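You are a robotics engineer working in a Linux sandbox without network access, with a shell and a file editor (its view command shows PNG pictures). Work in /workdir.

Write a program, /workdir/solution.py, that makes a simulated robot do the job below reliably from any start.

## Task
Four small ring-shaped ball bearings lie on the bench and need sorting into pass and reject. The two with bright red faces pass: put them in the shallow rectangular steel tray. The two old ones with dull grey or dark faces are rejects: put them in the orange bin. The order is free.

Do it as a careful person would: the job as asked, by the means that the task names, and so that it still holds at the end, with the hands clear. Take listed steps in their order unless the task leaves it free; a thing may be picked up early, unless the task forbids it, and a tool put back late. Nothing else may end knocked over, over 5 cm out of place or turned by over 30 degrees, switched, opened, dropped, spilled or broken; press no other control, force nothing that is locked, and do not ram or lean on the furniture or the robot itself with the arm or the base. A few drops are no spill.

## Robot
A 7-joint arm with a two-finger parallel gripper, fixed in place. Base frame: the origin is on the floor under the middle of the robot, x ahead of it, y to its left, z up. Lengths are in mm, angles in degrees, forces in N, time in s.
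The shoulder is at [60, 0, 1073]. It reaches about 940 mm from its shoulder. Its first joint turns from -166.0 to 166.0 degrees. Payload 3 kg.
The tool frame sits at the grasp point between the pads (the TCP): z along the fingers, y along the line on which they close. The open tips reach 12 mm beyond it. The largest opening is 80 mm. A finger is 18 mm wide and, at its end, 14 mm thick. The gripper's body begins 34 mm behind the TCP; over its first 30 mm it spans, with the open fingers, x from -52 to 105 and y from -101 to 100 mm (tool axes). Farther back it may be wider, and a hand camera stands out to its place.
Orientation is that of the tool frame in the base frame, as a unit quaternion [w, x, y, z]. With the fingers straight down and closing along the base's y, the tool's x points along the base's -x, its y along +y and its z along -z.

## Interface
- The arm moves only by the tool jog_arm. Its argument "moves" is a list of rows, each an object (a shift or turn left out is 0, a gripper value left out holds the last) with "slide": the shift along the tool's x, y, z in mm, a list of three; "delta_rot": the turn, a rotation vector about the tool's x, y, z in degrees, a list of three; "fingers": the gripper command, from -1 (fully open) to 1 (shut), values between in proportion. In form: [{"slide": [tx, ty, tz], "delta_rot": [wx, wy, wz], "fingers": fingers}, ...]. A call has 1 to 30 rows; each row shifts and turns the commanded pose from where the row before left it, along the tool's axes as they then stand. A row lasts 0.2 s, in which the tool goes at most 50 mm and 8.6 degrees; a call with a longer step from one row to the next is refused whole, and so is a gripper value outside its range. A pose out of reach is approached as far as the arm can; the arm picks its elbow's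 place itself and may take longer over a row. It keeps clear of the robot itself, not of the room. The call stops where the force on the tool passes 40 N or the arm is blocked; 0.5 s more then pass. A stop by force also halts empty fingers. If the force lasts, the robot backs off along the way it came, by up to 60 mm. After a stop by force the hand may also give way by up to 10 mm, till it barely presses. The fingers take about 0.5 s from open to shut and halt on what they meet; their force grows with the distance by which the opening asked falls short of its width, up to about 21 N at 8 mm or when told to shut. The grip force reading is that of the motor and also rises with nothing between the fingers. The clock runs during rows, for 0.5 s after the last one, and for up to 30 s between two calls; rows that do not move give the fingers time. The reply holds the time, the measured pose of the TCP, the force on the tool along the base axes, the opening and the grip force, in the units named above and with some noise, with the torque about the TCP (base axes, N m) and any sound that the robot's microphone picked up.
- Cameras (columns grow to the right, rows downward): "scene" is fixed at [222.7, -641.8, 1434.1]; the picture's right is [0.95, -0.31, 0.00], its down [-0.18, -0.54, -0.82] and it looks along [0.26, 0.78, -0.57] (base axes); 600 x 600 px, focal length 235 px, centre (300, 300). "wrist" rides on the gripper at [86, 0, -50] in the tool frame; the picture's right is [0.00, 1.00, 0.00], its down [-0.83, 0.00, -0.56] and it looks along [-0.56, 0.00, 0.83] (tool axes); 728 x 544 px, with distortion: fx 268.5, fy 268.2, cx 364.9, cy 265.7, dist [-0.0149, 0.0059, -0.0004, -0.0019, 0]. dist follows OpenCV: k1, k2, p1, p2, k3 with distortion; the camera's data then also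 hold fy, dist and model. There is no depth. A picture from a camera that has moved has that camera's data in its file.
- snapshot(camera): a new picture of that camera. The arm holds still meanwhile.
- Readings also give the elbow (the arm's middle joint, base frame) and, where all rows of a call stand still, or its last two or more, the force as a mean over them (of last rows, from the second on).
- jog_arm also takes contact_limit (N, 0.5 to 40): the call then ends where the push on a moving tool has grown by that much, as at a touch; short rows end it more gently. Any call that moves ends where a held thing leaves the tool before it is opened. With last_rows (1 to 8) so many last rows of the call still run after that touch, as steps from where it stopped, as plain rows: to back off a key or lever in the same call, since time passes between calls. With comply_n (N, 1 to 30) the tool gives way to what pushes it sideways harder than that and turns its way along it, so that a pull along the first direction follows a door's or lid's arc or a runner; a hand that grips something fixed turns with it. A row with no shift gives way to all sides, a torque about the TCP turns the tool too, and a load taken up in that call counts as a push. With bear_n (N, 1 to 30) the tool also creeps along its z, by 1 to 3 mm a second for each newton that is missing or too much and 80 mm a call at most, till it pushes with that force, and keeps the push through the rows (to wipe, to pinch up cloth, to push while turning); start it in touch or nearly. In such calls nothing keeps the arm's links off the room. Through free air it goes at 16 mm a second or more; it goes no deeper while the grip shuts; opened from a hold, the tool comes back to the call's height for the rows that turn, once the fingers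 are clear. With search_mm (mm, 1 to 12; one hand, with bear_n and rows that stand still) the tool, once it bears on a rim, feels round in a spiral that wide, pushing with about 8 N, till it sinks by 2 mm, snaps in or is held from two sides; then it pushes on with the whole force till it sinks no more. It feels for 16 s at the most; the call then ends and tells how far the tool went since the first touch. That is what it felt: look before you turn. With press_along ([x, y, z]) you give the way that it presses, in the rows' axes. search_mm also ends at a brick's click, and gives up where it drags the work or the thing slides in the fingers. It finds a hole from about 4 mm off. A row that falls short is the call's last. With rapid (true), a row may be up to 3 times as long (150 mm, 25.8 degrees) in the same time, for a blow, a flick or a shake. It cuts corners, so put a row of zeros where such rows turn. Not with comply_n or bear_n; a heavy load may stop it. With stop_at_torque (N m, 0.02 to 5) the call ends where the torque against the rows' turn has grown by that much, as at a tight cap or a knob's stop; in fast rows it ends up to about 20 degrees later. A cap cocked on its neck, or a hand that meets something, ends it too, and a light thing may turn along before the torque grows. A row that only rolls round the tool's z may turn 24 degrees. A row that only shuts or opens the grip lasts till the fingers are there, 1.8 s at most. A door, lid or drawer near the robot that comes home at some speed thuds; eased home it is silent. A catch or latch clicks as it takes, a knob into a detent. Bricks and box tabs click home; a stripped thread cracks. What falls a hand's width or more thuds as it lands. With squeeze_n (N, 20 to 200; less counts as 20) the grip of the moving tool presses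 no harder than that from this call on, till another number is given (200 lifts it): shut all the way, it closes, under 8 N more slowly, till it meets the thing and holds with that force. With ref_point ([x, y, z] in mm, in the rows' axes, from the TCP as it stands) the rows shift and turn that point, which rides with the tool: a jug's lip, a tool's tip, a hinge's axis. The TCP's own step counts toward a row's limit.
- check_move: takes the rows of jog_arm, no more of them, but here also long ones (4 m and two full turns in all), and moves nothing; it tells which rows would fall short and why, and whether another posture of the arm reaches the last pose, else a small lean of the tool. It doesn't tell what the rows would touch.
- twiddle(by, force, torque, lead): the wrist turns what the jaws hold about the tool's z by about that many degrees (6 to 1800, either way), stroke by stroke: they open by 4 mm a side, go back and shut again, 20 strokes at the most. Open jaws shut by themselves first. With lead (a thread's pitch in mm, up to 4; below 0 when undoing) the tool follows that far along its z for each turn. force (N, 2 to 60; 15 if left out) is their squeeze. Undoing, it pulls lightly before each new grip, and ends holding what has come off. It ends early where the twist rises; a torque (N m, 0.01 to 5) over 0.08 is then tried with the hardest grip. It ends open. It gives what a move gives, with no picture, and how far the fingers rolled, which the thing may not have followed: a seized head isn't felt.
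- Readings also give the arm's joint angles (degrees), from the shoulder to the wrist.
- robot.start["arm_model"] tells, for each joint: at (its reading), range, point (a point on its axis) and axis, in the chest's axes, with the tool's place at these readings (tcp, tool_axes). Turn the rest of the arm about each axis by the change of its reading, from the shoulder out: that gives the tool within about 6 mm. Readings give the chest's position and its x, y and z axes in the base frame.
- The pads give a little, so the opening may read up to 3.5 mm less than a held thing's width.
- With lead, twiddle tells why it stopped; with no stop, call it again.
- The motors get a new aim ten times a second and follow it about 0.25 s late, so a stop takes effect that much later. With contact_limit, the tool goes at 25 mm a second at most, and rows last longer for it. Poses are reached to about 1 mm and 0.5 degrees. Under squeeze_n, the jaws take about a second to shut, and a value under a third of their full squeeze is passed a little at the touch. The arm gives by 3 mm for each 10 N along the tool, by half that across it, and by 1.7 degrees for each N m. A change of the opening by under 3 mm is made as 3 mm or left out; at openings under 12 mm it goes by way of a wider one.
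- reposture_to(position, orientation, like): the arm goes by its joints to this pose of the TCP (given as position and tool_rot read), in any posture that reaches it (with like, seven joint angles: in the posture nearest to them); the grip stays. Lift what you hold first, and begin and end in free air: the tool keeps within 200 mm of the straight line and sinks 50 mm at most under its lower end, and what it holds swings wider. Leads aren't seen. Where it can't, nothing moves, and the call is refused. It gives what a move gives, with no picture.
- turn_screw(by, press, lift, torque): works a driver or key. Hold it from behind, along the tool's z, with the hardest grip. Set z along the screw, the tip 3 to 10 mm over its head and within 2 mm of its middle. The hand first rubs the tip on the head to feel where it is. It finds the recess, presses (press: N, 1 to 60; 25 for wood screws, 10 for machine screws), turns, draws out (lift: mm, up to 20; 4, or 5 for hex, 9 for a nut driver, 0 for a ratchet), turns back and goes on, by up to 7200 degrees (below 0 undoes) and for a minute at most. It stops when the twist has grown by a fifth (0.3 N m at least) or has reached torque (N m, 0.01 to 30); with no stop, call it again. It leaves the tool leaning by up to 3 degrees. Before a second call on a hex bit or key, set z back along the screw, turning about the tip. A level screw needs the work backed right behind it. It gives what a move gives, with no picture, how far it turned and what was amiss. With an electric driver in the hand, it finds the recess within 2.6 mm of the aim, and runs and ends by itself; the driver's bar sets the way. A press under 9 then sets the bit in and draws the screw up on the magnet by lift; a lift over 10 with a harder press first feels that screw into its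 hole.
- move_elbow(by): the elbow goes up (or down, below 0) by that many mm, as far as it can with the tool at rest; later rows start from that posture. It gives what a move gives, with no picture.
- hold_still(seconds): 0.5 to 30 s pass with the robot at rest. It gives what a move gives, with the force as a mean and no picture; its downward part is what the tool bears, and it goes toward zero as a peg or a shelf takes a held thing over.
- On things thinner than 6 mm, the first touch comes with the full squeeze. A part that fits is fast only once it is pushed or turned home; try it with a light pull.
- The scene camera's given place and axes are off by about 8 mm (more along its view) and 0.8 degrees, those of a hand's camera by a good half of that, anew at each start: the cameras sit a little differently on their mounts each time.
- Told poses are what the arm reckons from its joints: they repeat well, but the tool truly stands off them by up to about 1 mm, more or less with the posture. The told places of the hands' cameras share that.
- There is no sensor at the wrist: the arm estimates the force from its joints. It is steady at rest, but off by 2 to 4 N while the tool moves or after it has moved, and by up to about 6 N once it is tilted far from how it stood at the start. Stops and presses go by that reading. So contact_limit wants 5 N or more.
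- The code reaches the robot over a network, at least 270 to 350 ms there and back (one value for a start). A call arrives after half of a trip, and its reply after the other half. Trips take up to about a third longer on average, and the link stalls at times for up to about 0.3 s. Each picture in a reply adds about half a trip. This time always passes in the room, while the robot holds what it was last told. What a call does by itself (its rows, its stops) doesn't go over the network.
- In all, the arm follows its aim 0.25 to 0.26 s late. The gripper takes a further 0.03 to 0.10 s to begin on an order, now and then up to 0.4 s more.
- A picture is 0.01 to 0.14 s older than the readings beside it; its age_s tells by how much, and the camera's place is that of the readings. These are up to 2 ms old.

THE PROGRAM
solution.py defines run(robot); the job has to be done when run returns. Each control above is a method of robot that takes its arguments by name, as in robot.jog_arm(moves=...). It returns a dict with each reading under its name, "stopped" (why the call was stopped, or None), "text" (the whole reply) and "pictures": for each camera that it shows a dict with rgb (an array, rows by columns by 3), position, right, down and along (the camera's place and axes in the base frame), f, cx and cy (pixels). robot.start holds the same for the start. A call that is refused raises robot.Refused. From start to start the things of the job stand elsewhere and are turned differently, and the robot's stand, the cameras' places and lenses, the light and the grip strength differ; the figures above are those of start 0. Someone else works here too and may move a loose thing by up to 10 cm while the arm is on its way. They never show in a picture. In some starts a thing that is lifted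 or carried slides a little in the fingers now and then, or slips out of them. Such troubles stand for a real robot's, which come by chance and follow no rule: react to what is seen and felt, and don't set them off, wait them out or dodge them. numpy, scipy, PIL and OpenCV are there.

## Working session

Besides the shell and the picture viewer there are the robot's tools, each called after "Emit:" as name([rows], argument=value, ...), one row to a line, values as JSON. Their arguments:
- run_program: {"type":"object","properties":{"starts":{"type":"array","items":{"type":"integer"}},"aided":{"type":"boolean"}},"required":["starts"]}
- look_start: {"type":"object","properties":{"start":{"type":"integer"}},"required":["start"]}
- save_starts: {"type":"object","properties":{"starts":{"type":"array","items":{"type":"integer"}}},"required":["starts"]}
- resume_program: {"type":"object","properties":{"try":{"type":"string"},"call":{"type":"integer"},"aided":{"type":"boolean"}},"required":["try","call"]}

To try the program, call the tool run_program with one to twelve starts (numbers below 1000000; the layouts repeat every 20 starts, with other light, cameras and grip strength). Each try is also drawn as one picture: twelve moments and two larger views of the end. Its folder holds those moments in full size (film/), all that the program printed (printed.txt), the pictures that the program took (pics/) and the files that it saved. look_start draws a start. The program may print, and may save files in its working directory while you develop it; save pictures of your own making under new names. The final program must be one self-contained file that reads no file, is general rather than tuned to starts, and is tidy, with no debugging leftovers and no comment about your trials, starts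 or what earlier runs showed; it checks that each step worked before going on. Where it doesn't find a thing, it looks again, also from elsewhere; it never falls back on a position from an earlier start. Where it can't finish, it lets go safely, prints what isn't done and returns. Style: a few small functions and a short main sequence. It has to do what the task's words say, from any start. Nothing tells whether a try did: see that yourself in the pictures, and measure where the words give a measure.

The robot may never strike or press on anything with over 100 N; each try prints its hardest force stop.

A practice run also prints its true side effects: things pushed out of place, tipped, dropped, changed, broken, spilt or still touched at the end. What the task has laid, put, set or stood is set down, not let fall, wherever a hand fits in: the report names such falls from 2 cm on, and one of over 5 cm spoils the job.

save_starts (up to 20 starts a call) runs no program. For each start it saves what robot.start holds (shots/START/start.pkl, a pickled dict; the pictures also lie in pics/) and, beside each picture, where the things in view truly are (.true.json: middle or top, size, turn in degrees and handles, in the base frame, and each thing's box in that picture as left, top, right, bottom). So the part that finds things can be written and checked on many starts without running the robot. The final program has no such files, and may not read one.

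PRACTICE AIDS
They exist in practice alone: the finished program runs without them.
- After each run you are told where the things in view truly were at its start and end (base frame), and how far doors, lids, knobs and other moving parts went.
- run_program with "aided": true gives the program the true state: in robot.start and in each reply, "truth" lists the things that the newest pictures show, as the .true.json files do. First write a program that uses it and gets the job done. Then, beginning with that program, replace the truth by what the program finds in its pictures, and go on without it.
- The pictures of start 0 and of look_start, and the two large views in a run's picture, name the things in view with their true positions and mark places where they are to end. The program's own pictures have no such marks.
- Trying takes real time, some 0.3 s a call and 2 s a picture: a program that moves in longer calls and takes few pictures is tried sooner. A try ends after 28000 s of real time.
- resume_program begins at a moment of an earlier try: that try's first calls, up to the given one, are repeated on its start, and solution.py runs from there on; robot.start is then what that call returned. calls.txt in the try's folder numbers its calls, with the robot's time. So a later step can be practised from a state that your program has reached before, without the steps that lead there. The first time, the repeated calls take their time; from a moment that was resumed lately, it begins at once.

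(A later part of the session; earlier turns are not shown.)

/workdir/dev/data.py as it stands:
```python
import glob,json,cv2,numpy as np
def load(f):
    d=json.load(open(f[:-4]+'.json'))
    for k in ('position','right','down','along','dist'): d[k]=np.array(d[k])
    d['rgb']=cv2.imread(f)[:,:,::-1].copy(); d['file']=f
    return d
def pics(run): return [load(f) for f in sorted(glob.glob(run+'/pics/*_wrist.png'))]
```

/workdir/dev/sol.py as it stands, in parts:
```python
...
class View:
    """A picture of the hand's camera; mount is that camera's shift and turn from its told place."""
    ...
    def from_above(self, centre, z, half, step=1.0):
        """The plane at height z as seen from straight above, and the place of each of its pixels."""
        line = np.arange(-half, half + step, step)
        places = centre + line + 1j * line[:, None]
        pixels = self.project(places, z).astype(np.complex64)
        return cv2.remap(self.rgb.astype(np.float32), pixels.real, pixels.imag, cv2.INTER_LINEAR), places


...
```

```bash
cd /workdir; wc -l runs/029_start15/log.txt; cut -c1-210 runs/029_start15/log.txt | head -90
```

```text
1373 runs/029_start15/log.txt
5 p0 face 66.3 ->  P(240,412,1249.7 tw0 l-0 r450) q[ 64 -19   1 112   0  86   0]
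7 p2 find_top  -> True 878.5(370,498)
12 p4 find_top  -> True 873.5(360,514)
36 p10 inspect (360,514) ->  b52(319,473) b46(441,495) t46(383,593) t40(115,655) X70(499,339,81)
36 p10 survey  -> True 880.1 [ 5.8 -1.3 -7.   0.1 -0.3  0.4] b52(319,473) b46(441,495) t46(383,593) t40(115,655) X70(499,339,81)
40 p12 inspect (350,500) 0 ->  b52(319,473) b46(441,494) t46(383,593) t40(115,655) X70(499,342,80)
46 p14 inspect (450,650) 0 ->  b48(441,495) t46(383,594) b52(319,473) t40(115,655) X70(499,342,80)
52 p16 inspect (100,800) 0 ->  b48(441,495) t46(383,594) b52(319,473) t40(115,655) X70(499,342,80) X22(163,783,91)
62 p18 inspect (499,342) ->  b50(320,473) b46(442,493) t46(384,592) t40(115,655) X70(499,339,81) X22(163,783,91)
70 p20 inspect (163,783) ->  b50(320,473) b46(442,493) t46(384,592) t40(115,655) X70(499,339,81) X22(164,783,91)
77 p22 inspect (320,473) ->  b52(319,473) b46(441,494) t46(382,593) t40(114,655) X70(499,340,80) X22(164,783,91)
80 p23 glance (319,473) 13.5 61.3 0 ->  b52(318,473) b46(441,494) t40(115,654) t46(382,593) X70(499,340,80) X22(164,783,91)
90 p23 lower P(318,473,897.6 tw0 l0 r539) -> -0.9 P(318,473,896.7 tw0 l0 r539)[1.6, 2.0, -0.2] q[ 74  13 -12 129   4  37  -3]
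91 p23 grip 0 ->  50.3
91 p23 pick  b50(320,473) -> True 
91 p23 way_to X70(499,340,80) -> (300,400) (95,110) from P(318,474,897.0 tw0 l0 r539)
99 p23 move P(89,119,1070.3 tw43 l-10 r123) -> False P(132,211,1028.4 tw45 l-10 r223) None[3.0, 1.6, 0.8]
99 p24 glance (95,110) 70 119.7 -10 ->  b46(441,494) t40(115,654) t46(382,593) X70(499,340,80) X22(164,783,91)
101 p24 move P(532,375,1131.5 tw0 l12 r603) -> False P(133,210,1028.7 tw45 l-10 r222) None[2.6, 1.6, 0.6]
103 p25 move P(101,195,1028.7 tw38 l-10 r199) -> False P(133,210,1028.7 tw45 l-10 r222) None[2.7, 1.6, 0.5]
103 p25 inspect (500,350) 0 ->  b46(441,494) t40(115,654) t46(382,593) X22(164,783,91)
104 p25 move P(634,372,1131.5 tw0 l12 r684) -> False P(133,210,1028.7 tw45 l-10 r222) None[2.7, 1.6, 0.6]
106 p26 move P(101,195,1028.7 tw38 l-10 r199) -> False P(133,210,1028.7 tw45 l-10 r222) None[2.6, 1.5, 0.4]
106 p26 inspect (600,350) 0 ->  b46(441,494) t40(115,654) t46(382,593) X22(164,783,91)
107 p26 move P(476,480,1131.5 tw0 l12 r636) -> False P(133,210,1028.7 tw45 l-10 r222) None[2.6, 1.6, 0.5]
110 p27 move P(101,195,1028.7 tw38 l-10 r199) -> False P(133,210,1028.7 tw45 l-10 r222) None[2.6, 1.6, 0.4]
110 p27 inspect (450,450) 0 ->  b46(441,494) t40(115,654) t46(382,593) X22(164,783,91)
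111 p27 move P(637,267,1131.5 tw0 l12 r635) -> False P(133,210,1028.7 tw45 l-10 r222) None[2.6, 1.6, 0.5]
113 p28 move P(101,195,1028.7 tw38 l-10 r199) -> False P(133,210,1028.7 tw45 l-10 r222) None[2.6, 1.6, 0.4]
113 p28 inspect (600,250) 0 ->  b46(441,494) t40(115,654) t46(382,593) X22(164,783,91)
114 p28 move P(640,442,1134.4 tw0 l0 r729) -> False P(133,210,1028.7 tw45 l-10 r222) None[2.6, 1.5, 0.6]
116 p29 move P(101,195,1028.7 tw38 l-10 r199) -> False P(133,210,1028.7 tw45 l-10 r222) None[2.6, 1.6, 0.4]
116 p29 inspect (650,450) 0 ->  b46(441,494) t40(115,654) t46(382,593) X22(164,783,91)
117 p29 move P(466,572,1133.3 tw0 l9 r701) -> False P(133,210,1028.7 tw45 l-10 r222) None[2.6, 1.5, 0.4]
120 p30 move P(101,195,1028.7 tw38 l-10 r199) -> False P(133,210,1028.7 tw45 l-10 r222) None[2.7, 1.6, 0.5]
120 p30 inspect (450,550) 0 ->  b46(441,494) t40(115,654) t46(382,593) X22(164,783,91)
121 p30 move P(535,270,1131.5 tw0 l12 r546) -> False P(133,210,1028.7 tw45 l-10 r222) None[2.6, 1.6, 0.5]
123 p31 move P(101,195,1028.7 tw38 l-10 r199) -> False P(133,210,1028.7 tw45 l-10 r222) None[2.6, 1.6, 0.5]
123 p31 inspect (500,250) 0 ->  b46(441,494) t40(115,654) t46(382,593) X22(164,783,91)
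124 p31 move P(263,588,1131.5 tw0 l12 r622) -> False P(133,210,1028.7 tw45 l-10 r222) None[2.7, 1.6, 0.5]
126 p32 move P(101,195,1028.7 tw38 l-10 r199) -> False P(133,210,1028.7 tw45 l-10 r222) None[2.6, 1.6, 0.5]
126 p32 inspect (250,550) 0 ->  b46(441,494) t40(115,654) t46(382,593) X22(164,783,91)
128 p32 move P(713,255,1134.4 tw-0 l6 r701) -> False P(133,210,1028.7 tw45 l-10 r222) None[2.7, 1.7, 0.5]
130 p33 move P(101,195,1028.7 tw38 l-10 r199) -> False P(133,210,1028.7 tw45 l-10 r222) None[2.7, 1.6, 0.6]
130 p33 inspect (700,250) 0 ->  b46(441,494) t40(115,654) t46(382,593) X22(164,783,91)
131 p33 move P(428,379,1131.5 tw0 l12 r528) -> False P(133,210,1028.7 tw45 l-10 r222) None[2.7, 1.6, 0.5]
133 p34 move P(101,195,1028.7 tw38 l-10 r199) -> False P(133,210,1028.7 tw45 l-10 r222) None[2.8, 1.6, 0.6]
133 p34 inspect (400,350) 0 ->  b46(441,494) t40(115,654) t46(382,593) X22(164,783,91)
134 p34 move P(570,468,1133.3 tw-0 l9 r692) -> False P(133,210,1028.7 tw45 l-10 r222) None[2.8, 1.7, 0.6]
136 p35 move P(101,195,1028.7 tw38 l-10 r199) -> False P(133,210,1028.7 tw45 l-10 r222) None[2.7, 1.6, 0.5]
136 p35 inspect (550,450) 0 ->  b46(441,494) t40(115,654) t46(382,593) X22(164,783,91)
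138 p35 move P(437,628,1133.4 tw0 l-3 r732) -> False P(133,210,1028.7 tw45 l-10 r222) None[2.8, 1.5, 0.5]
140 p36 move P(101,195,1028.7 tw38 l-10 r199) -> False P(133,210,1028.7 tw45 l-10 r222) None[2.7, 1.6, 0.5]
140 p36 inspect (450,650) 0 ->  b46(441,494) t40(115,654) t46(382,593) X22(164,783,91)
141 p36 move P(700,350,1134.7 tw0 l3 r730) -> False P(133,210,1028.7 tw45 l-10 r222) None[2.8, 1.6, 0.6]
143 p37 move P(101,195,1028.7 tw38 l-10 r199) -> False P(133,210,1028.7 tw45 l-10 r222) None[2.8, 1.5, 0.6]
143 p37 inspect (700,350) 0 ->  b46(441,494) t40(115,654) t46(382,593) X22(164,783,91)
152 p39 inspect (600,150) 0 ->  b46(441,494) t40(115,654) t46(382,593) X22(164,783,91) X70(500,338,81)
167 p39 lower P(496,311,916.1 tw-8 l0 r536) 8 -> -0.7 P(496,312,915.4 tw-8 l-0 r536)[1.4, 1.0, 1.5] q[-15  17  51 129 -20  41  22]
176 p41 inspect (500,338) ->  b52(495,312) b46(442,494) t46(384,593) t40(115,654) X22(164,783,91) X70(499,340,81)
181 p43 inspect (442,494) ->  b52(495,311) b46(442,494) t46(383,593) t40(115,655) X22(164,783,91) X70(499,340,81)
184 p44 glance (442,494) 13.5 72.3 0 ->  b48(441,494) t46(383,593) b52(495,311) t40(115,655) X22(164,783,91) X70(499,340,81)
195 p44 lower P(441,494,897.6 tw20 l0 r624) -> 0.4 P(441,494,898.0 tw20 l-0 r624)[0.5, 1.5, 2.5] q[  3  39  54 108 -40  53   5]
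197 p44 grip 0 ->  45.9
197 p44 pick  b46(442,494) -> True 
197 p44 way_to X70(499,340,81) -> (300,350) (94,110) from P(441,494,898.1 tw20 l-0 r624)
203 p44 move P(88,120,1070.3 tw43 l-10 r123) -> False P(139,209,1030.1 tw45 l-10 r224) None[0.2, 2.1, -1.1]
203 p45 glance (94,110) 70 119.5 -10 ->  t46(383,593) b52(495,311) t40(115,655) X22(164,783,91) X70(499,340,81)
212 p47 inspect (500,350) 0 ->  b52(496,312) t46(384,593) t40(115,655) X22(164,783,91) X70(499,340,81)
225 p47 lower P(502,369,916.1 tw-12 l0 r576) 8 -> -0.4 P(503,369,915.7 tw-12 l-0 r577)[0.6, 0.8, 0.8] q[-27  48  74 117 -55  60  47]
234 p49 inspect (499,340) ->  b52(496,312) b48(504,370) t46(384,593) t40(115,655) X22(164,783,91) X70(499,340,81)
241 p51 inspect (384,593) ->  b48(504,369) t46(383,594) t42(115,656) b52(496,312) X22(165,783,91) X70(499,340,81)
244 p52 glance (383,594) 13.5 61.5 -5 ->  t46(382,594) b48(504,369) t42(115,656) b52(496,312) X22(165,783,91) X70(499,340,81)
255 p52 lower P(382,593,895.8 tw0 l-5 r675) -> 0.1 P(382,594,895.9 tw-0 l-5 r676)[1.3, 1.9, 0.8] q[  8  59  68  97 -63  62  33]
257 p52 grip 0 ->  45.1
257 p52 pick  t46(384,593) -> True 
257 p52 way_to X22(165,783,91) -> (300,400) (73,115) from P(382,594,895.9 tw-0 l-5 r676)
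264 p52 move P(62,117,1022.3 tw83 l-10 r117) -> False P(100,220,993.3 tw85 l-10 r224) None[1.0, 0.5, -0.3]
264 p53 glance (73,115) 22 172.1 -10 ->  b48(504,369) t42(115,656) b52(496,312) X22(165,783,91) X70(499,340,81)
273 p55 inspect (150,800) 0 ->  b48(504,369) t42(115,656) b52(496,312) X70(499,340,81) X22(164,783,91)
289 p55 lower P(162,760,898.9 tw-40 l-5 r767) 8 -> 5.7 P(162,761,904.6 tw-40 l-5 r768)[1.3, 1.0, 1.3] q[ 52  61  51  68 -51  68  61]
296 p57 inspect (164,783) ->  t46(162,763) b48(504,369) t42(115,656) b52(496,312) X70(499,340,81) X22(164,783,91)
300 p59 inspect (115,656) ->  t42(113,655) t46(163,763) b48(504,369) b52(496,312) X70(499,340,81) X22(164,783,91)
304 p60 glance (113,655) 13.5 45.4 -5 ->  t42(112,656) b48(504,369) b52(496,312) X70(499,340,81) X22(164,783,91)
313 p60 lower P(112,655,895.8 tw-40 l-5 r657) -> -0.2 P(112,655,895.6 tw-40 l-5 r657)[0.9, -0.2, 1.7] q[ 38  45  55 102 -50  54  70]
315 p60 grip 0 ->  38.5
315 p60 pick  t42(115,656) -> True 
315 p60 way_to X22(164,783,91) -> (300,400) (73,115) from P(112,655,895.7 tw-40 l-5 r657)
324 p60 move P(62,117,1022.3 tw83 l-10 r117) -> False P(99,218,996.5 tw85 l-10 r221) None[1.3, 1.8, 0.9]
324 p61 glance (73,115) 22 172.3 -10 ->  b48(504,369) b52(496,312) X70(499,340,81) X22(164,783,91)
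```

View /workdir/runs/029_start15/film.png

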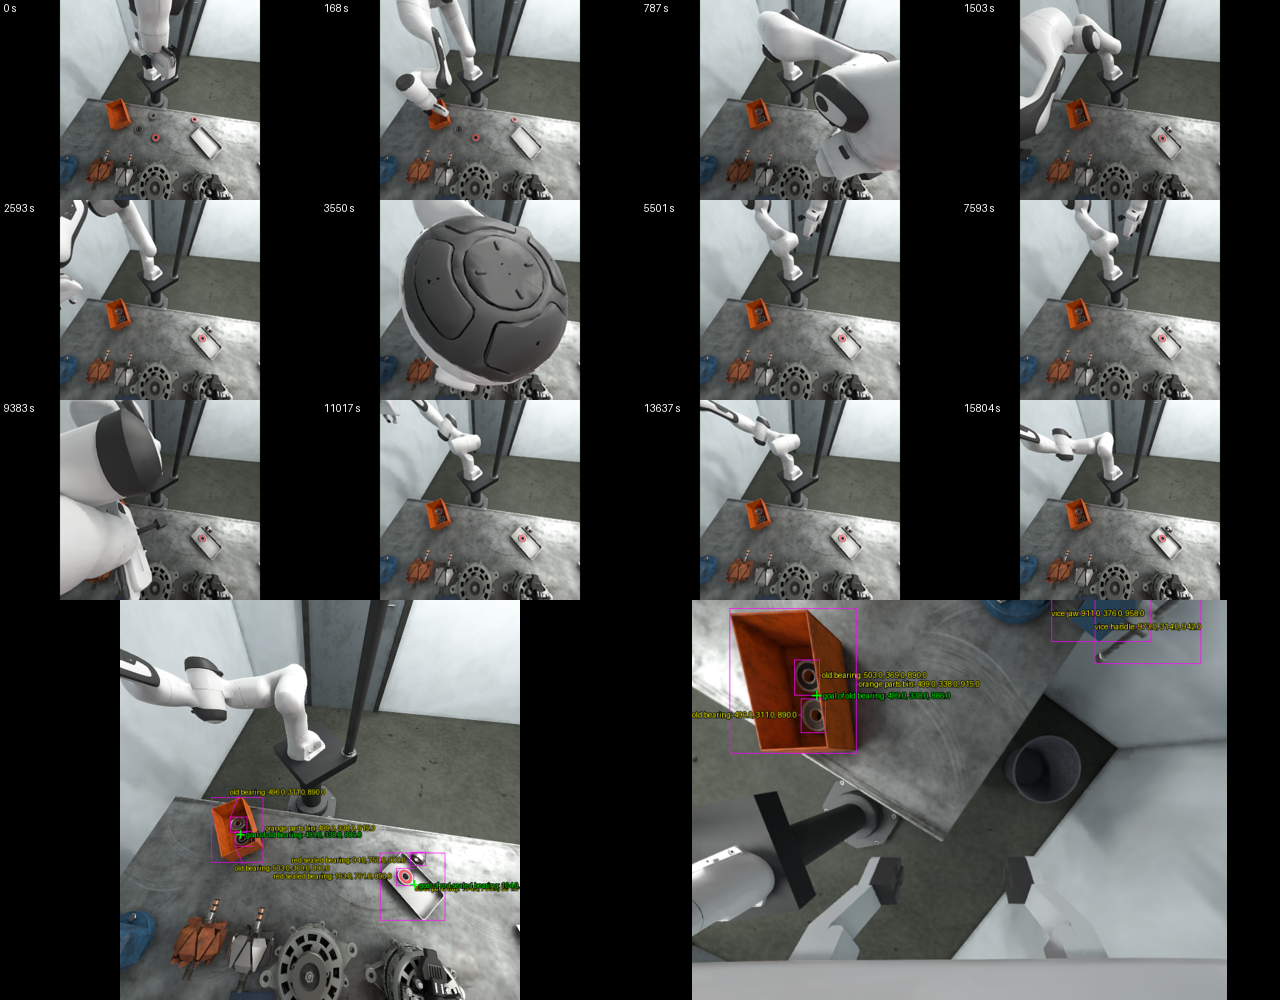

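```bash
cd /workdir; cut -c1-170 runs/029_start15/log.txt | sed -n '91,125p'; echo ...; cut -c1-130 runs/029_start15/log.txt | awk 'NR>125 && NR%28==0'
```

```text
333 p63 inspect (150,800) 0 ->  t46(163,763) b48(504,369) b52(496,312) X70(499,340,81) X22(163,783,91)
341 p63 move P(112,764,944.3 tw-24 l-10 r766) -> False P(110,764,945.3 tw-23 l-10 r765) stopped in row 7: the held thing left the tool; the commanded pose is [0.5, 1.8, 1
346 p65 inspect (110,764) ->  t46(163,762) b48(504,369) b52(496,312) X70(499,340,81) X22(163,783,91)
351 p67 inspect (100,750) 0 ->  t46(162,763) b48(504,369) b52(496,312) X70(499,340,81) X22(163,783,91)
358 p69 inspect (250,550) 0 ->  t46(162,764) b48(504,369) b52(496,312) X70(499,340,81) X22(163,783,91)
364 p71 inspect (400,750) 0 ->  t46(161,764) b48(504,369) b52(496,312) X70(499,340,81) X22(165,783,91)
372 p73 inspect (-100,900) 0 ->  t46(161,764) b48(504,369) b52(496,312) X70(499,340,81) X22(165,783,91)
384 p75 inspect (600,450) 0 ->  b48(503,370) t46(161,764) b52(496,312) X70(499,340,81) X22(165,783,91)
392 p77 inspect (200,450) 0 ->  b48(503,370) t46(161,764) b52(496,312) X70(499,340,81) X22(165,783,91)
399 p79 inspect (450,350) 0 ->  b52(496,312) b48(503,370) t46(161,764) X70(500,339,81) X22(165,783,91)
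405 p81 inspect (650,700) 0 ->  b52(496,312) b48(503,370) t46(161,764) X70(500,339,81) X22(165,783,91)
414 p83 inspect (750,200) 0 ->  b52(496,312) b48(503,370) t46(161,764) X70(500,339,81) X22(165,783,91)
420 p85 inspect (650,150) 0 ->  b52(495,313) b48(503,372) t46(161,764) X70(500,339,81) X22(165,783,91)
426 p87 inspect (550,100) 0 ->  b52(495,314) b46(503,372) t46(161,764) X70(500,338,81) X22(165,783,91)
433 p89 inspect (900,350) 0 ->  b52(495,314) b46(503,372) t46(161,764) X70(500,338,81) X22(165,783,91)
439 p91 inspect (850,200) 0 ->  b52(495,314) b46(503,372) t46(161,764) X70(500,338,81) X22(165,783,91)
452 p92 move P(64,776,1135.2 tw-72 l-3 r776) -> True P(64,745,1134.5 tw-72 l-3 r745) None[2.6, 1.4, 1.7]
452 p93 inspect (100,750) -70 ->  t46(163,762) b52(495,314) b46(503,372) X70(500,338,81) X22(162,783,91)
458 p94 move P(312,737,1131.9 tw-74 l-6 r778) -> True P(303,710,1132.4 tw-73 l-6 r751) None[1.8, 0.8, 0.7]
458 p95 inspect (350,700) -70 ->  t46(163,762) b52(495,314) b46(503,372) X70(500,338,81) X22(162,783,91)
465 p96 move P(-38,772,1132.7 tw-73 l-3 r779) -> True P(-34,741,1132.1 tw-73 l-3 r747) None[1.3, -1.7, -0.4]
465 p97 inspect (0,750) -70 ->  t46(164,762) b52(495,314) b46(503,372) X70(500,338,81) X22(162,783,91)
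469 p97 move P(113,832,1093.9 tw-79 l-30 r834) -> True P(109,780,1095.7 tw-79 l-30 r781) None[-1.4, 1.2, 1.5]
472 p98 move P(105,814,1095.7 tw-79 l-30 r816) -> True P(102,779,1095.4 tw-79 l-30 r780) None[-0.1, 0.7, 1.0]
472 p99 inspect (250,850) -70 ->  t46(164,762) b52(495,314) b46(503,372) X70(500,338,81) X22(163,784,91)
481 p100 move P(600,514,1131.6 tw-68 l12 r745) -> True P(586,499,1130.6 tw-68 l12 r725) None[1.8, 1.4, 1.8]
481 p101 inspect (550,500) -70 ->  b50(495,311) b48(503,369) t46(164,762) X70(500,340,81) X22(163,784,91)
488 p103 inspect (200,500) -70 ->  t46(163,764) b50(495,311) b48(503,369) X70(500,340,81) X22(163,784,91)
498 p104 move P(-280,741,1094.0 tw-80 l-30 r815) -> True P(-265,709,1094.2 tw-80 l-30 r780) None[-0.3, 1.5, 1.7]
498 p105 inspect (-150,800) -70 ->  t46(163,764) b50(495,311) b48(503,369) X70(500,340,81) X22(163,784,91)
505 p105 move P(363,821,1093.9 tw-79 l-30 r875) -> True P(330,731,1095.8 tw-79 l-30 r779) None[-0.7, 0.2, 2.1]
508 p106 move P(335,766,1095.8 tw-79 l-30 r814) -> True P(325,734,1095.9 tw-79 l-30 r781) None[-1.9, 1.3, -0.8]
508 p107 inspect (500,800) -70 ->  t46(163,764) b50(495,311) b48(503,369) X70(500,340,81) X22(163,784,91)
515 p109 inspect (350,400) -70 ->  b50(496,311) b46(504,370) t46(163,764) X70(500,340,81) X22(163,784,91)
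523 p111 inspect (650,250) -70 ->  b52(495,312) b46(504,370) t46(163,764) X70(500,340,81) X22(163,784,91)
...
594 p129 inspect (-50,850) 70 ->  t46(161,763) b50(496,309) b46(504,370) X70(500,339,81) X22(165,783,91)
836 p177 inspect (600,200) -70 ->  t46(163,763) b52(495,310) b48(503,369) X70(500,340,80) X22(163,783,91)
1040 p209 inspect (0,800) 70 ->  t46(160,764) b52(494,313) b46(502,371) X70(499,339,81) X22(166,783,91)
1365 p255 inspect (600,500) -70 ->  b52(495,310) b48(503,368) t46(163,763) X70(500,339,81) X22(163,783,91)
1601 p283 inspect (500,350) 70 ->  b52(495,311) b48(503,370) b38(414,937) X70(499,339,81) X22(163,783,91)
1957 p324 inspect (650,700) 0 ->  b50(496,312) b46(504,370) t46(163,762) b38(414,937) X70(499,340,80) X22(163,783,91)
2306 p357 move P(-163,753,1129.6 tw-75 l-9 r786) -> True P(-154,724,1130.3 tw-75 l-9 r755) None[-1.0, -0.1, 1.1]
2716 p394 move P(440,952,1063.1 tw141 l-30 r1025) -> False P(330,814,1137.2 tw-2 l-30 r858) None[0.3, 0.7, 2.8]
3202 p433 inspect (200,900) -70 ->  t46(164,762) b50(496,310) b48(503,372) b38(647,739) b38(414,937) X70(500,341,80) X22(163,782,9
3707 p469 inspect (600,250) 70 ->  b52(494,312) b48(502,371) t46(162,765) b42(384,838) b38(647,739) b38(414,937) X70(500,341,80) X
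4373 p508 inspect (500,300) 0 ->  b52(495,312) b48(503,371) t46(163,763) b42(384,838) b38(647,739) b38(414,937) X70(499,339,81) X2
4752 p524 inspect (350,850) -70 ->  t46(163,763) b52(495,312) b48(503,371) b42(384,838) b38(647,739) b38(414,937) X70(498,340,80) 
5065 p533 move P(415,781,1128.9 tw-79 l-30 r858) -> False P(-65,142,1152.4 tw-16 l12 r189) None[2.0, 0.6, 0.7]
5369 p543 move P(-96,126,1152.4 tw-25 l12 r201) -> False P(-65,142,1152.4 tw-16 l12 r189) None[1.7, 0.6, 1.4]
5671 p552 inspect (750,500) -70 ->  t46(163,763) b52(495,312) b48(503,371) b42(384,838) b38(647,739) b38(414,937) X70(498,340,80) 
5953 p561 move P(-265,773,1128.8 tw-79 l-30 r838) -> False P(-65,142,1152.4 tw-16 l12 r189) None[1.4, 0.7, 1.7]
6254 p571 move P(-96,126,1152.4 tw-25 l12 r201) -> False P(-65,142,1152.4 tw-16 l12 r189) None[1.3, 1.1, 1.8]
6557 p580 inspect (350,850) 70 ->  t46(163,763) b52(495,312) b48(503,371) b42(384,838) b38(647,739) b38(414,937) X70(498,340,80) X
6890 p589 move P(633,639,1128.9 tw79 l-30 r858) -> False P(-65,142,1152.4 tw-16 l12 r189) None[1.5, 1.6, 1.9]
7194 p599 move P(-96,126,1152.4 tw-25 l12 r201) -> False P(-65,142,1152.4 tw-16 l12 r189) None[1.3, 2.1, 2.1]
7496 p608 inspect (750,500) 70 ->  t46(163,763) b52(495,312) b48(503,371) b42(384,838) b38(647,739) b38(414,937) X70(498,340,80) X
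7828 p617 move P(-12,835,1128.9 tw79 l-30 r838) -> False P(-65,142,1152.4 tw-16 l12 r189) None[1.4, 2.0, 2.9]
8125 p627 move P(-96,126,1152.4 tw-25 l12 r201) -> False P(-65,142,1152.4 tw-16 l12 r189) None[1.7, 2.2, 3.2]
8538 p644 inspect (0,-50) 0 ->  t46(163,762) b52(495,312) b48(503,371) b42(384,838) b38(647,739) b38(414,937) X70(498,340,80) X22(
9423 p685 move P(58,813,1095.4 tw-80 l-30 r813) -> True P(59,777,1095.8 tw-80 l-30 r777) None[-0.5, 2.1, 4.1]
9800 p704 move P(-118,294,1154.8 tw23 l2 r343) -> False P(-98,322,1154.8 tw28 l2 r359) None[1.3, 2.2, 5.1]
10184 p719 move P(329,-385,1184.9 tw-91 l10 r469) -> False P(315,-362,1185.8 tw-92 l10 r443) None[0.4, 2.3, 1.9]
10483 p728 inspect (650,400) 70 ->  b50(496,309) t46(164,762) b46(504,368) b42(384,838) b38(647,739) b38(414,937) X70(500,340,81) 
10816 p737 move P(525,613,1135.2 tw78 l-24 r770) -> False P(425,-393,1191.9 tw-101 l12 r537) None[-0.1, 0.2, 4.7]
11120 p747 move P(469,-431,1185.5 tw-102 l15 r594) -> False P(452,-403,1184.2 tw-103 l15 r562) None[0.9, 2.7, 5.1]
11421 p756 inspect (850,300) 70 ->  b50(496,309) t46(164,762) b46(504,368) b42(384,838) b38(647,739) b38(414,937) X70(500,340,81) 
11695 p765 inspect (500,250) 0 ->  b50(496,309) t46(164,762) b46(504,368) b42(384,838) b38(647,739) b38(414,937) X70(500,340,81) X
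12029 p774 move P(787,147,1134.4 tw0 l0 r742) -> False P(488,-427,1175.7 tw-108 l23 r605) None[0.2, 1.9, 5.3]
12333 p784 move P(540,-439,1167.3 tw-109 l26 r651) -> False P(525,-411,1167.0 tw-110 l26 r621) None[1.6, 0.7, 5.8]
12634 p793 inspect (200,600) 0 ->  b50(496,309) t46(164,762) b46(504,368) b42(384,838) b38(647,739) b38(414,937) X70(500,340,81) X
12967 p802 move P(-232,225,1131.5 tw0 l12 r368) -> False P(576,-397,1151.6 tw-113 l30 r651) None[-0.2, 1.6, 5.9]
13270 p812 move P(615,-426,1145.3 tw-113 l31 r700) -> False P(598,-399,1145.4 tw-115 l31 r669) None[0.0, 1.6, 4.7]
13572 p821 inspect (150,900) 0 ->  b50(496,309) t46(164,762) b46(504,368) b42(384,838) b38(647,739) b38(414,937) X70(500,340,81) X
13905 p830 move P(632,326,1131.5 tw-67 l12 r658) -> False P(574,-387,1167.3 tw-112 l30 r643) None[0.3, 1.5, 6.2]
14210 p840 move P(538,-417,1174.8 tw-107 l28 r634) -> False P(523,-393,1173.8 tw-108 l28 r607) None[-0.5, 1.5, 5.7]
14516 p849 inspect (400,600) -70 ->  b50(496,309) t46(164,762) b46(504,368) b42(384,838) b38(647,739) b38(414,937) X70(500,340,81)
14853 p858 move P(335,707,1126.2 tw-75 l-12 r758) -> False P(646,-41,1171.0 tw-106 l21 r587) None[1.3, 1.5, 7.2]
15161 p868 move P(701,56,1159.4 tw-108 l22 r644) -> False P(671,62,1159.4 tw-109 l23 r614) None[0.4, 2.2, 7.5]
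15465 p877 inspect (400,800) -70 ->  b46(502,372) b52(494,313) t46(164,762) b42(384,838) b38(647,739) b38(414,937) X70(500,340,81)
15801 p886 move P(538,-485,1131.5 tw67 l12 r681) -> False P(698,135,1139.9 tw-113 l24 r652) None[0.8, 1.8, 7.6]
```

```bash
cd /workdir; for r in 51 48; do echo == $r; grep -E "way_to|left the|lower|pick" runs/029_start$r/log.txt | cut -c1-190 | head -30; done; ls -la --time-style=full-iso runs/029_*/log.txt runs/029_*/pics/000_wrist.png runs/028_*/log.txt
```

```text
== 51
127 p27 lower P(291,559,897.5 tw0 l0 r605) -> 0.7 P(290,560,898.2 tw0 l0 r605)[-0.6, 0.4, -1.2] q[ 83  23 -16 114   9  43  -6]
129 p27 pick  b52(292,561) -> True 
129 p27 way_to X70(427,432,50) -> (250,450) (37,131) from P(290,560,898.4 tw0 l0 r605)
165 p32 lower P(411,411,916.0 tw-50 l0 r540) 8 -> -0.3 P(411,412,915.7 tw-50 l-0 r542)[0.6, 0.4, -0.5] q[  3  16  46 128 -18  41  63]
196 p37 lower P(182,868,900.4 tw-10 l-30 r877) -> -0.7 P(183,868,899.7 tw-10 l-30 r876)[-0.9, 0.1, -1.3] q[ 63  69  37  51 -55  41  32]
198 p37 pick  b46(183,869) -> True 
198 p37 way_to X70(427,432,50) -> (250,450) (37,131) from P(183,868,899.9 tw-10 l-30 r876)
199 p37 move P(183,868,944.9 tw-10 l-30 r876) -> False P(182,868,945.4 tw-10 l-30 r876) stopped in row 2: the held thing left the tool; the commanded pose is [1.0, -0.2, -2.7]
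223 p42 lower P(208,717,897.9 tw0 l-30 r732) -> 0.3 P(208,717,898.2 tw-0 l-30 r732)[-1.3, -1.0, -1.1] q[ 43  43  36 101 -60  19  40]
225 p42 pick  t46(208,720) -> True 
225 p42 way_to X22(-22,880,160) -> (300,450) (121,50) from P(208,717,898.3 tw-0 l-30 r732)
265 p45 lower P(-45,879,901.3 tw-2 l-30 r885) 8 -> 4.3 P(-45,878,905.6 tw-1 l-30 r885)[2.4, -1.0, -0.7] q[108  68 -23  48  28  37  -9]
292 p50 lower P(180,868,900.4 tw-10 l-30 r876) -> -0.9 P(180,868,899.5 tw-10 l-30 r877)[1.4, 0.6, -0.5] q[ 97  67 -27  52  28  35   1]
294 p50 pick  b46(180,869) -> True 
294 p50 way_to X70(427,432,50) -> (250,450) (37,131) from P(180,868,899.7 tw-10 l-30 r877)
305 p50 move P(30,140,1070.2 tw26 l-10 r143) -> False P(39,202,1049.9 tw26 l-10 r203) stopped in row 16: the held thing left the tool; the commanded pose is[0.2, 0.4, -1.2]
751 p140 pick  b42(352,887) -> False 
781 p145 lower P(288,434,897.9 tw-30 l-30 r490) -> 0.1 P(288,434,898.0 tw-30 l-30 r491)[-0.4, 0.0, -0.8] q[ -26   75   89  147 -113   78   94]
783 p145 pick  t42(289,436) -> True 
783 p145 way_to X22(-22,881,160) -> (288,435) (42,79) from P(288,435,897.2 tw-30 l-30 r491)
815 p148 lower P(9,869,900.2 tw32 l-30 r870) 8 -> 0.6 P(10,869,900.8 tw32 l-30 r870)[1.7, -0.4, -1.6] q[ 66  77  56  47 -44  47 -25]
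842 p153 pick  b42(352,887) -> False 
863 p158 pick  b42(352,887) -> False 
886 p163 pick  b42(352,887) -> False 
909 p168 pick  b42(352,887) -> False 
932 p173 pick  b42(352,887) -> False 
957 p178 pick  b42(352,887) -> False 
984 p183 pick  b42(352,887) -> False 
1013 p188 pick  b42(352,887) -> False 
1039 p193 pick  b42(352,887) -> False 
== 48
111 p27 lower P(337,445,897.8 tw0 l0 r524) -> 0.7 P(336,445,898.5 tw0 l-0 r524)[-0.2, 0.2, -1.1] q[ 81  12 -23 132   8  36  -6]
113 p27 pick  b52(338,445) -> True 
113 p27 way_to X70(504,399,78) -> (337,445) (100,105) from P(337,445,899.1 tw0 l0 r524)
149 p32 lower P(527,418,916.3 tw-70 l0 r627) 8 -> -0.7 P(527,418,915.6 tw-70 l0 r626)[-0.7, -1.4, -0.5] q[  2  31  43 108 -28  50  87]
180 p37 lower P(193,868,900.7 tw0 l-30 r878) -> -0.3 P(193,867,900.4 tw0 l-30 r878)[0.2, 0.7, -0.7] q[ 59  73  46  50 -57  42  20]
182 p37 pick  b48(194,871) -> True 
182 p37 way_to X70(503,399,78) -> (250,450) (99,105) from P(193,868,900.3 tw0 l-30 r878)
206 p40 move P(506,454,1004.2 tw-53 l0 r636) -> False P(506,454,1003.5 tw-54 l0 r636) stopped in row 8: the held thing left the tool; the commanded pose is [-0.7, -0.2, -2.6]
509 p108 lower P(291,621,896.0 tw0 l-5 r663) -> -0.3 P(290,621,895.7 tw-0 l-5 r662)[-0.1, 1.2, 0.1] q[  9  83  88  99 -87  83  39]
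511 p108 pick  t46(292,622) -> True 
511 p108 way_to X22(3,789,148) -> (350,400) (128,24) from P(291,621,896.0 tw0 l-5 r663)
514 p108 move P(350,400,940.9 tw-10 l-10 r494) -> False P(333,507,941.0 tw-5 l-8 r576) stopped in row 5: the held thing left the tool; the commanded pose is [0.6, -0.5, -0.8]
539 p113 lower P(320,552,896.0 tw0 l-5 r610) -> 1.0 P(321,552,897.0 tw0 l-5 r611)[1.7, 0.2, -1.2] q[ -3  80  88 112 -85  80  43]
541 p113 pick  t46(321,553) -> True 
541 p113 way_to X22(3,789,148) -> (350,400) (128,24) from P(321,552,896.9 tw0 l-5 r611)
542 p113 move P(321,552,940.1 tw0 l-5 r611) -> False P(320,552,939.8 tw0 l-6 r610) stopped in row 2: the held thing left the tool; the commanded pose is [1.2, -0.3, -1.4]
567 p118 lower P(319,552,896.0 tw0 l-5 r610) -> 1.6 P(319,551,897.6 tw-0 l-5 r609)[-0.3, 1.7, -1.7] q[ -3  80  87 112 -84  80  43]
569 p118 pick  t46(320,553) -> True 
569 p118 way_to X22(3,789,148) -> (350,400) (128,24) from P(319,551,896.8 tw0 l-5 r609)
571 p118 move P(319,551,940.1 tw0 l-5 r609) -> False P(319,551,940.9 tw0 l-5 r609) stopped in row 2: the held thing left the tool; the commanded pose is [-0.4, 0.4, -0.6]
571 p118 way_to X22(3,789,148) -> (350,400) (128,24) from P(319,551,940.9 tw0 l-5 r609)
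612 p126 lower P(317,553,896.0 tw0 l-5 r610) -> -0.3 P(317,554,895.7 tw-0 l-5 r611)[0.8, 0.8, -1.5] q[  1  54  72 113 -64  58  38]
614 p126 pick  t46(318,555) -> True 
614 p126 way_to X22(3,789,148) -> (350,400) (128,24) from P(317,553,895.9 tw0 l-5 r610)
650 p129 lower P(21,775,898.9 tw11 l-5 r776) 8 -> 3.6 P(21,775,902.5 tw12 l-5 r776)[0.9, 1.3, 0.4] q[ 57  69  64  65 -61  71  11]
679 p134 lower P(110,642,896.0 tw0 l-5 r644) -> -0.1 P(110,642,895.9 tw0 l-5 r644)[0.2, 0.4, -2.3] q[ 27  55  68 105 -61  59  34]
680 p134 pick  t42(110,644) -> True 
680 p134 way_to X22(1,788,147) -> (350,400) (129,22) from P(110,642,895.8 tw0 l-5 r644)
697 p135 move P(3,761,1131.9 tw0 l-6 r763) -> False P(179,629,1099.6 tw-2 l-7 r640) stopped in row 27: the held thing left the tool; the commanded pose is[0.6, 0.2, -1.8]
727 p142 lower P(196,612,896.0 tw0 l-5 r627) -> -0.4 P(196,612,895.6 tw0 l-5 r627)[0.7, 0.5, 0.3] q[ 17  52  68 109 -60  57  35]
-rw-r--r-- 1 agent agent   4535 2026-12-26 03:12:50.876510670 +0000 runs/028_start117/log.txt
-rw-r--r-- 1 agent agent   4635 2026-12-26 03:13:11.352511649 +0000 runs/028_start28/log.txt
-rw-r--r-- 1 agent agent   4523 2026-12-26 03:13:04.168511306 +0000 runs/028_start30/log.txt
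-rw-r--r-- 1 agent agent  13734 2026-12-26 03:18:20.380526423 +0000 runs/028_start34/log.txt
-rw-r--r-- 1 agent agent 164305 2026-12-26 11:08:17.216868268 +0000 runs/029_start15/log.txt
-rw-r--r-- 1 agent agent 640994 1970-01-01 00:00:00.000000000 +0000 runs/029_start15/pics/000_wrist.png
-rw-r--r-- 1 agent agent   7481 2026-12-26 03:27:21.684552301 +0000 runs/029_start34/log.txt
-rw-r--r-- 1 agent agent 518504 1970-01-01 00:00:00.000000000 +0000 runs/029_start34/pics/000_wrist.png
-rw-r--r-- 1 agent agent  23664 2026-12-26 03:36:54.468579683 +0000 runs/029_start48/log.txt
-rw-r--r-- 1 agent agent 519054 1970-01-01 00:00:00.000000000 +0000 runs/029_start48/pics/000_wrist.png
-rw-r--r-- 1 agent agent  22821 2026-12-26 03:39:02.496585804 +0000 runs/029_start51/log.txt
-rw-r--r-- 1 agent agent 531702 1970-01-01 00:00:00.000000000 +0000 runs/029_start51/pics/000_wrist.png
```

```bash
cd /workdir; cat dev/mont.py; grep -n "b38(414,937)" runs/029_start15/log.txt | head -1 | cut -c1-120; grep -n "b38(647,739)" runs/029_start15/log.txt | head -1| cut -c1-120; grep -n "b42(384,838)" runs/029_start15/log.txt | head -1| cut -c1-120;  grep -n "b42(352,887)" runs/029_start51/log.txt | head -1| cut -c1-120; ls runs/029_start15/pics | head -4; ls runs/029_start15/pics | wc -l; head -c 900 runs/029_start48/calls.txt; grep -E "glance|pick " runs/029_start15/log.txt | sed -n '14,24p' | cut -c1-150; df -h /workdir | tail -1
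```

```text
import sys; sys.path.insert(0,'dev')
from data import *
def mont(P,idx,w=364,cols=4):
    ims=[]
    for i in idx:
        im=cv2.resize(P[i]['rgb'],(w,w*544//728),interpolation=cv2.INTER_AREA); cv2.putText(im,str(i),(3,18),0,.6,(255,255,0),2); ims.append(im)
    ims+=[ims[0]*0]*(-len(ims)%cols)
    cv2.imwrite('dev/v.png',np.vstack([np.hstack(ims[i:i+cols]) for i in range(0,len(ims),cols)])[:,:,::-1])
if __name__=='__main__':
    P=pics(sys.argv[1]); print(len(P)); mont(P,[int(a) for a in sys.argv[2:]])
231:1426 p263 inspect (350,800) -70 ->  b38(414,937) b50(496,310) b48(504,369) t46(163,762) X70(500,341,81) X22(163,783,
344:2857 p407 inspect (500,800) 0 ->  b38(647,739) t48(162,762) b52(494,313) b48(502,370) b38(414,937) X70(500,339,81) X
388:3598 p461 inspect (250,900) 70 ->  t48(158,763) b42(384,838) b52(496,311) b48(504,370) b38(647,739) b38(414,937) X70
118:735 p137 inspect (200,900) 70 ->  b42(352,887) t46(-48,887) t42(289,436) b52(412,414) X70(428,433,50) X22(-22,881,16
000_scene.json
000_scene.png
000_wrist.json
000_wrist.png
1778
1 0.2 s check_move
2 3.9 s jog_arm
3 5.5 s reposture_to
4 5.8 s snapshot
5 7.3 s jog_arm
6 7.7 s snapshot
7 11.1 s jog_arm
8 11.5 s snapshot
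9 12.9 s jog_arm
10 13.3 s snapshot
11 16.8 s jog_arm
12 17.1 s snapshot
13 20.4 s jog_arm
14 20.8 s snapshot
15 23.6 s jog_arm
16 24.0 s snapshot
17 26.9 s jog_arm
18 27.3 s snapshot
19 34.7 s jog_arm
20 35.1 s snapshot
21 37.6 s jog_arm
22 37.9 s snapshot
23 40.4 s jog_arm
24 40.7 s snapshot
25 43.9 s jog_arm
26 44.3 s snapshot
27 46.4 s jog_arm
28 46.8 s snapshot
29 49.4 s jog_arm
30 49.7 s snapshot
31 53.0 s jog_arm
32 53.4 s snapshot
33 55.8 s jog_arm
34 56.1 s snapshot
35 60.2 s jog_arm
36 60.5 s snapshot
37 63.0 s jog_arm
38 63.4 s snapshot
39 68.7 s jog_arm
40 69.0 s snapshot
41 71.1 s jog_arm
42 71.5 s snapshot
43 77.2 s jog_arm
44 77.6 s snapshot
45 80.1 s jog_arm
46 80.5 s snapshot
47 86.6 s jog_arm
48 87.0 s snapshot
49 89.0 s jog_arm
501848 p310 pick  b38(414,937) -> False 
2716 p395 glance (414,937) 13.5 209.3 -30 ->  b52(494,313) t46(162,764) b48(502,370) b38(414,937) X70(500,339,81) X22(165,782,91)
2736 p395 pick  b38(414,937) -> False 
4198 p496 glance (384,838) 13.5 258.8 40 ->  b52(494,313) b46(504,370) t46(162,765) b42(384,838) b38(647,739) b38(414,937) X70(500,341,80) X22(165,783
4206 p496 pick  b42(384,838) -> False 
8330 p634 glance (647,739) 13.5 61.5 15 ->  t46(163,763) b52(495,312) b48(503,371) b42(384,838) b38(647,739) b38(414,937) X70(498,340,80) X22(163,783,
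8333 p634 pick  b38(647,739) -> False 
11586 p761 glance (384,838) 13.5 228.8 45 ->  b50(496,309) t46(164,762) b46(504,368) b42(384,838) b38(647,739) b38(414,937) X70(500,340,81) X22(164,78
11591 p761 pick  b42(384,838) -> False 
/dev/vda        252G  4.0G   78G   5% /
```

```bash
cd /workdir; cat > dev/crop.py <<'EOF'
"""crop.py RUN z half idx:x,y ... -> plan-view crops"""
import sys; sys.path.insert(0,'dev')
from data import *
import sol
def crops(run, items, z, half=70, cols=4):
    fs = sorted(glob.glob(run+'/pics/*_wrist.png')); ims=[]
    for i,x,y in items:
        v = sol.View(load(fs[i]), np.zeros(6))
        im = v.from_above(complex(x,y), z, half, half/140)[0].clip(0,255).astype(np.uint8)[::-1].copy()
        cv2.putText(im,str(i),(3,18),0,.6,(255,255,0),2); ims.append(im)
    ims+=[ims[0]*0]*(-len(ims)%cols)
    cv2.imwrite('dev/v.png',np.vstack([np.hstack(ims[i:i+cols]) for i in range(0,len(ims),cols)])[:,:,::-1])
if __name__=='__main__':
    crops(sys.argv[1], [tuple(map(int,a.replace(':',',').split(','))) for a in sys.argv[4:]], float(sys.argv[2]), float(sys.argv[3]))
EOF
python dev/crop.py runs/029_start15 893 70 64:94,750 66:94,750 72:94,750 92:94,750 96:94,750 128:94,750 208:94,750 102:94,750 262:414,937 406:647,739 460:384,838 495:384,838
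```

```text
(no output)
```

View /workdir/dev/v.png

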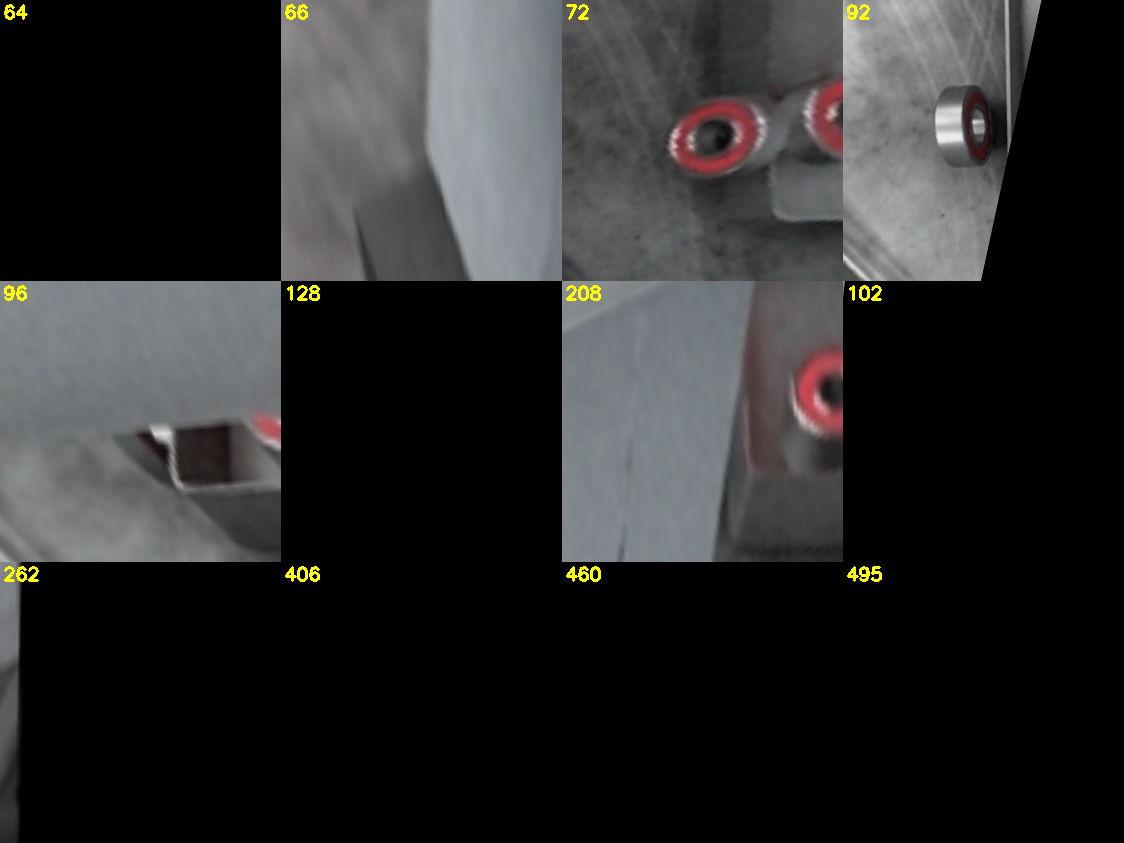

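```bash
cd /workdir; sed -i "s|fs = sorted(glob.glob(run+'/pics/\*_wrist.png')); ims=\[\]|fs = sorted(glob.glob(run+'/pics/*_wrist.png'), key=lambda f:int(f.split('/')[-1].split('_')[0])); ims=[]|" dev/crop.py; ls runs/029_start15/pics | grep wrist.png | sort -n | sed -n '1,4p;60,66p' | tr '\n' ' '; python dev/crop.py runs/029_start15 893 70 64:94,750 66:94,750 72:94,750 92:94,750 96:94,750 128:94,750 208:94,750 102:94,750 262:414,937 406:647,739 460:384,838 495:384,838
```

```text
000_wrist.png 004_wrist.png 007_wrist.png 009_wrist.png 210_wrist.png 212_wrist.png 222_wrist.png 225_wrist.png 227_wrist.png 230_wrist.png 232_wrist.png 
```

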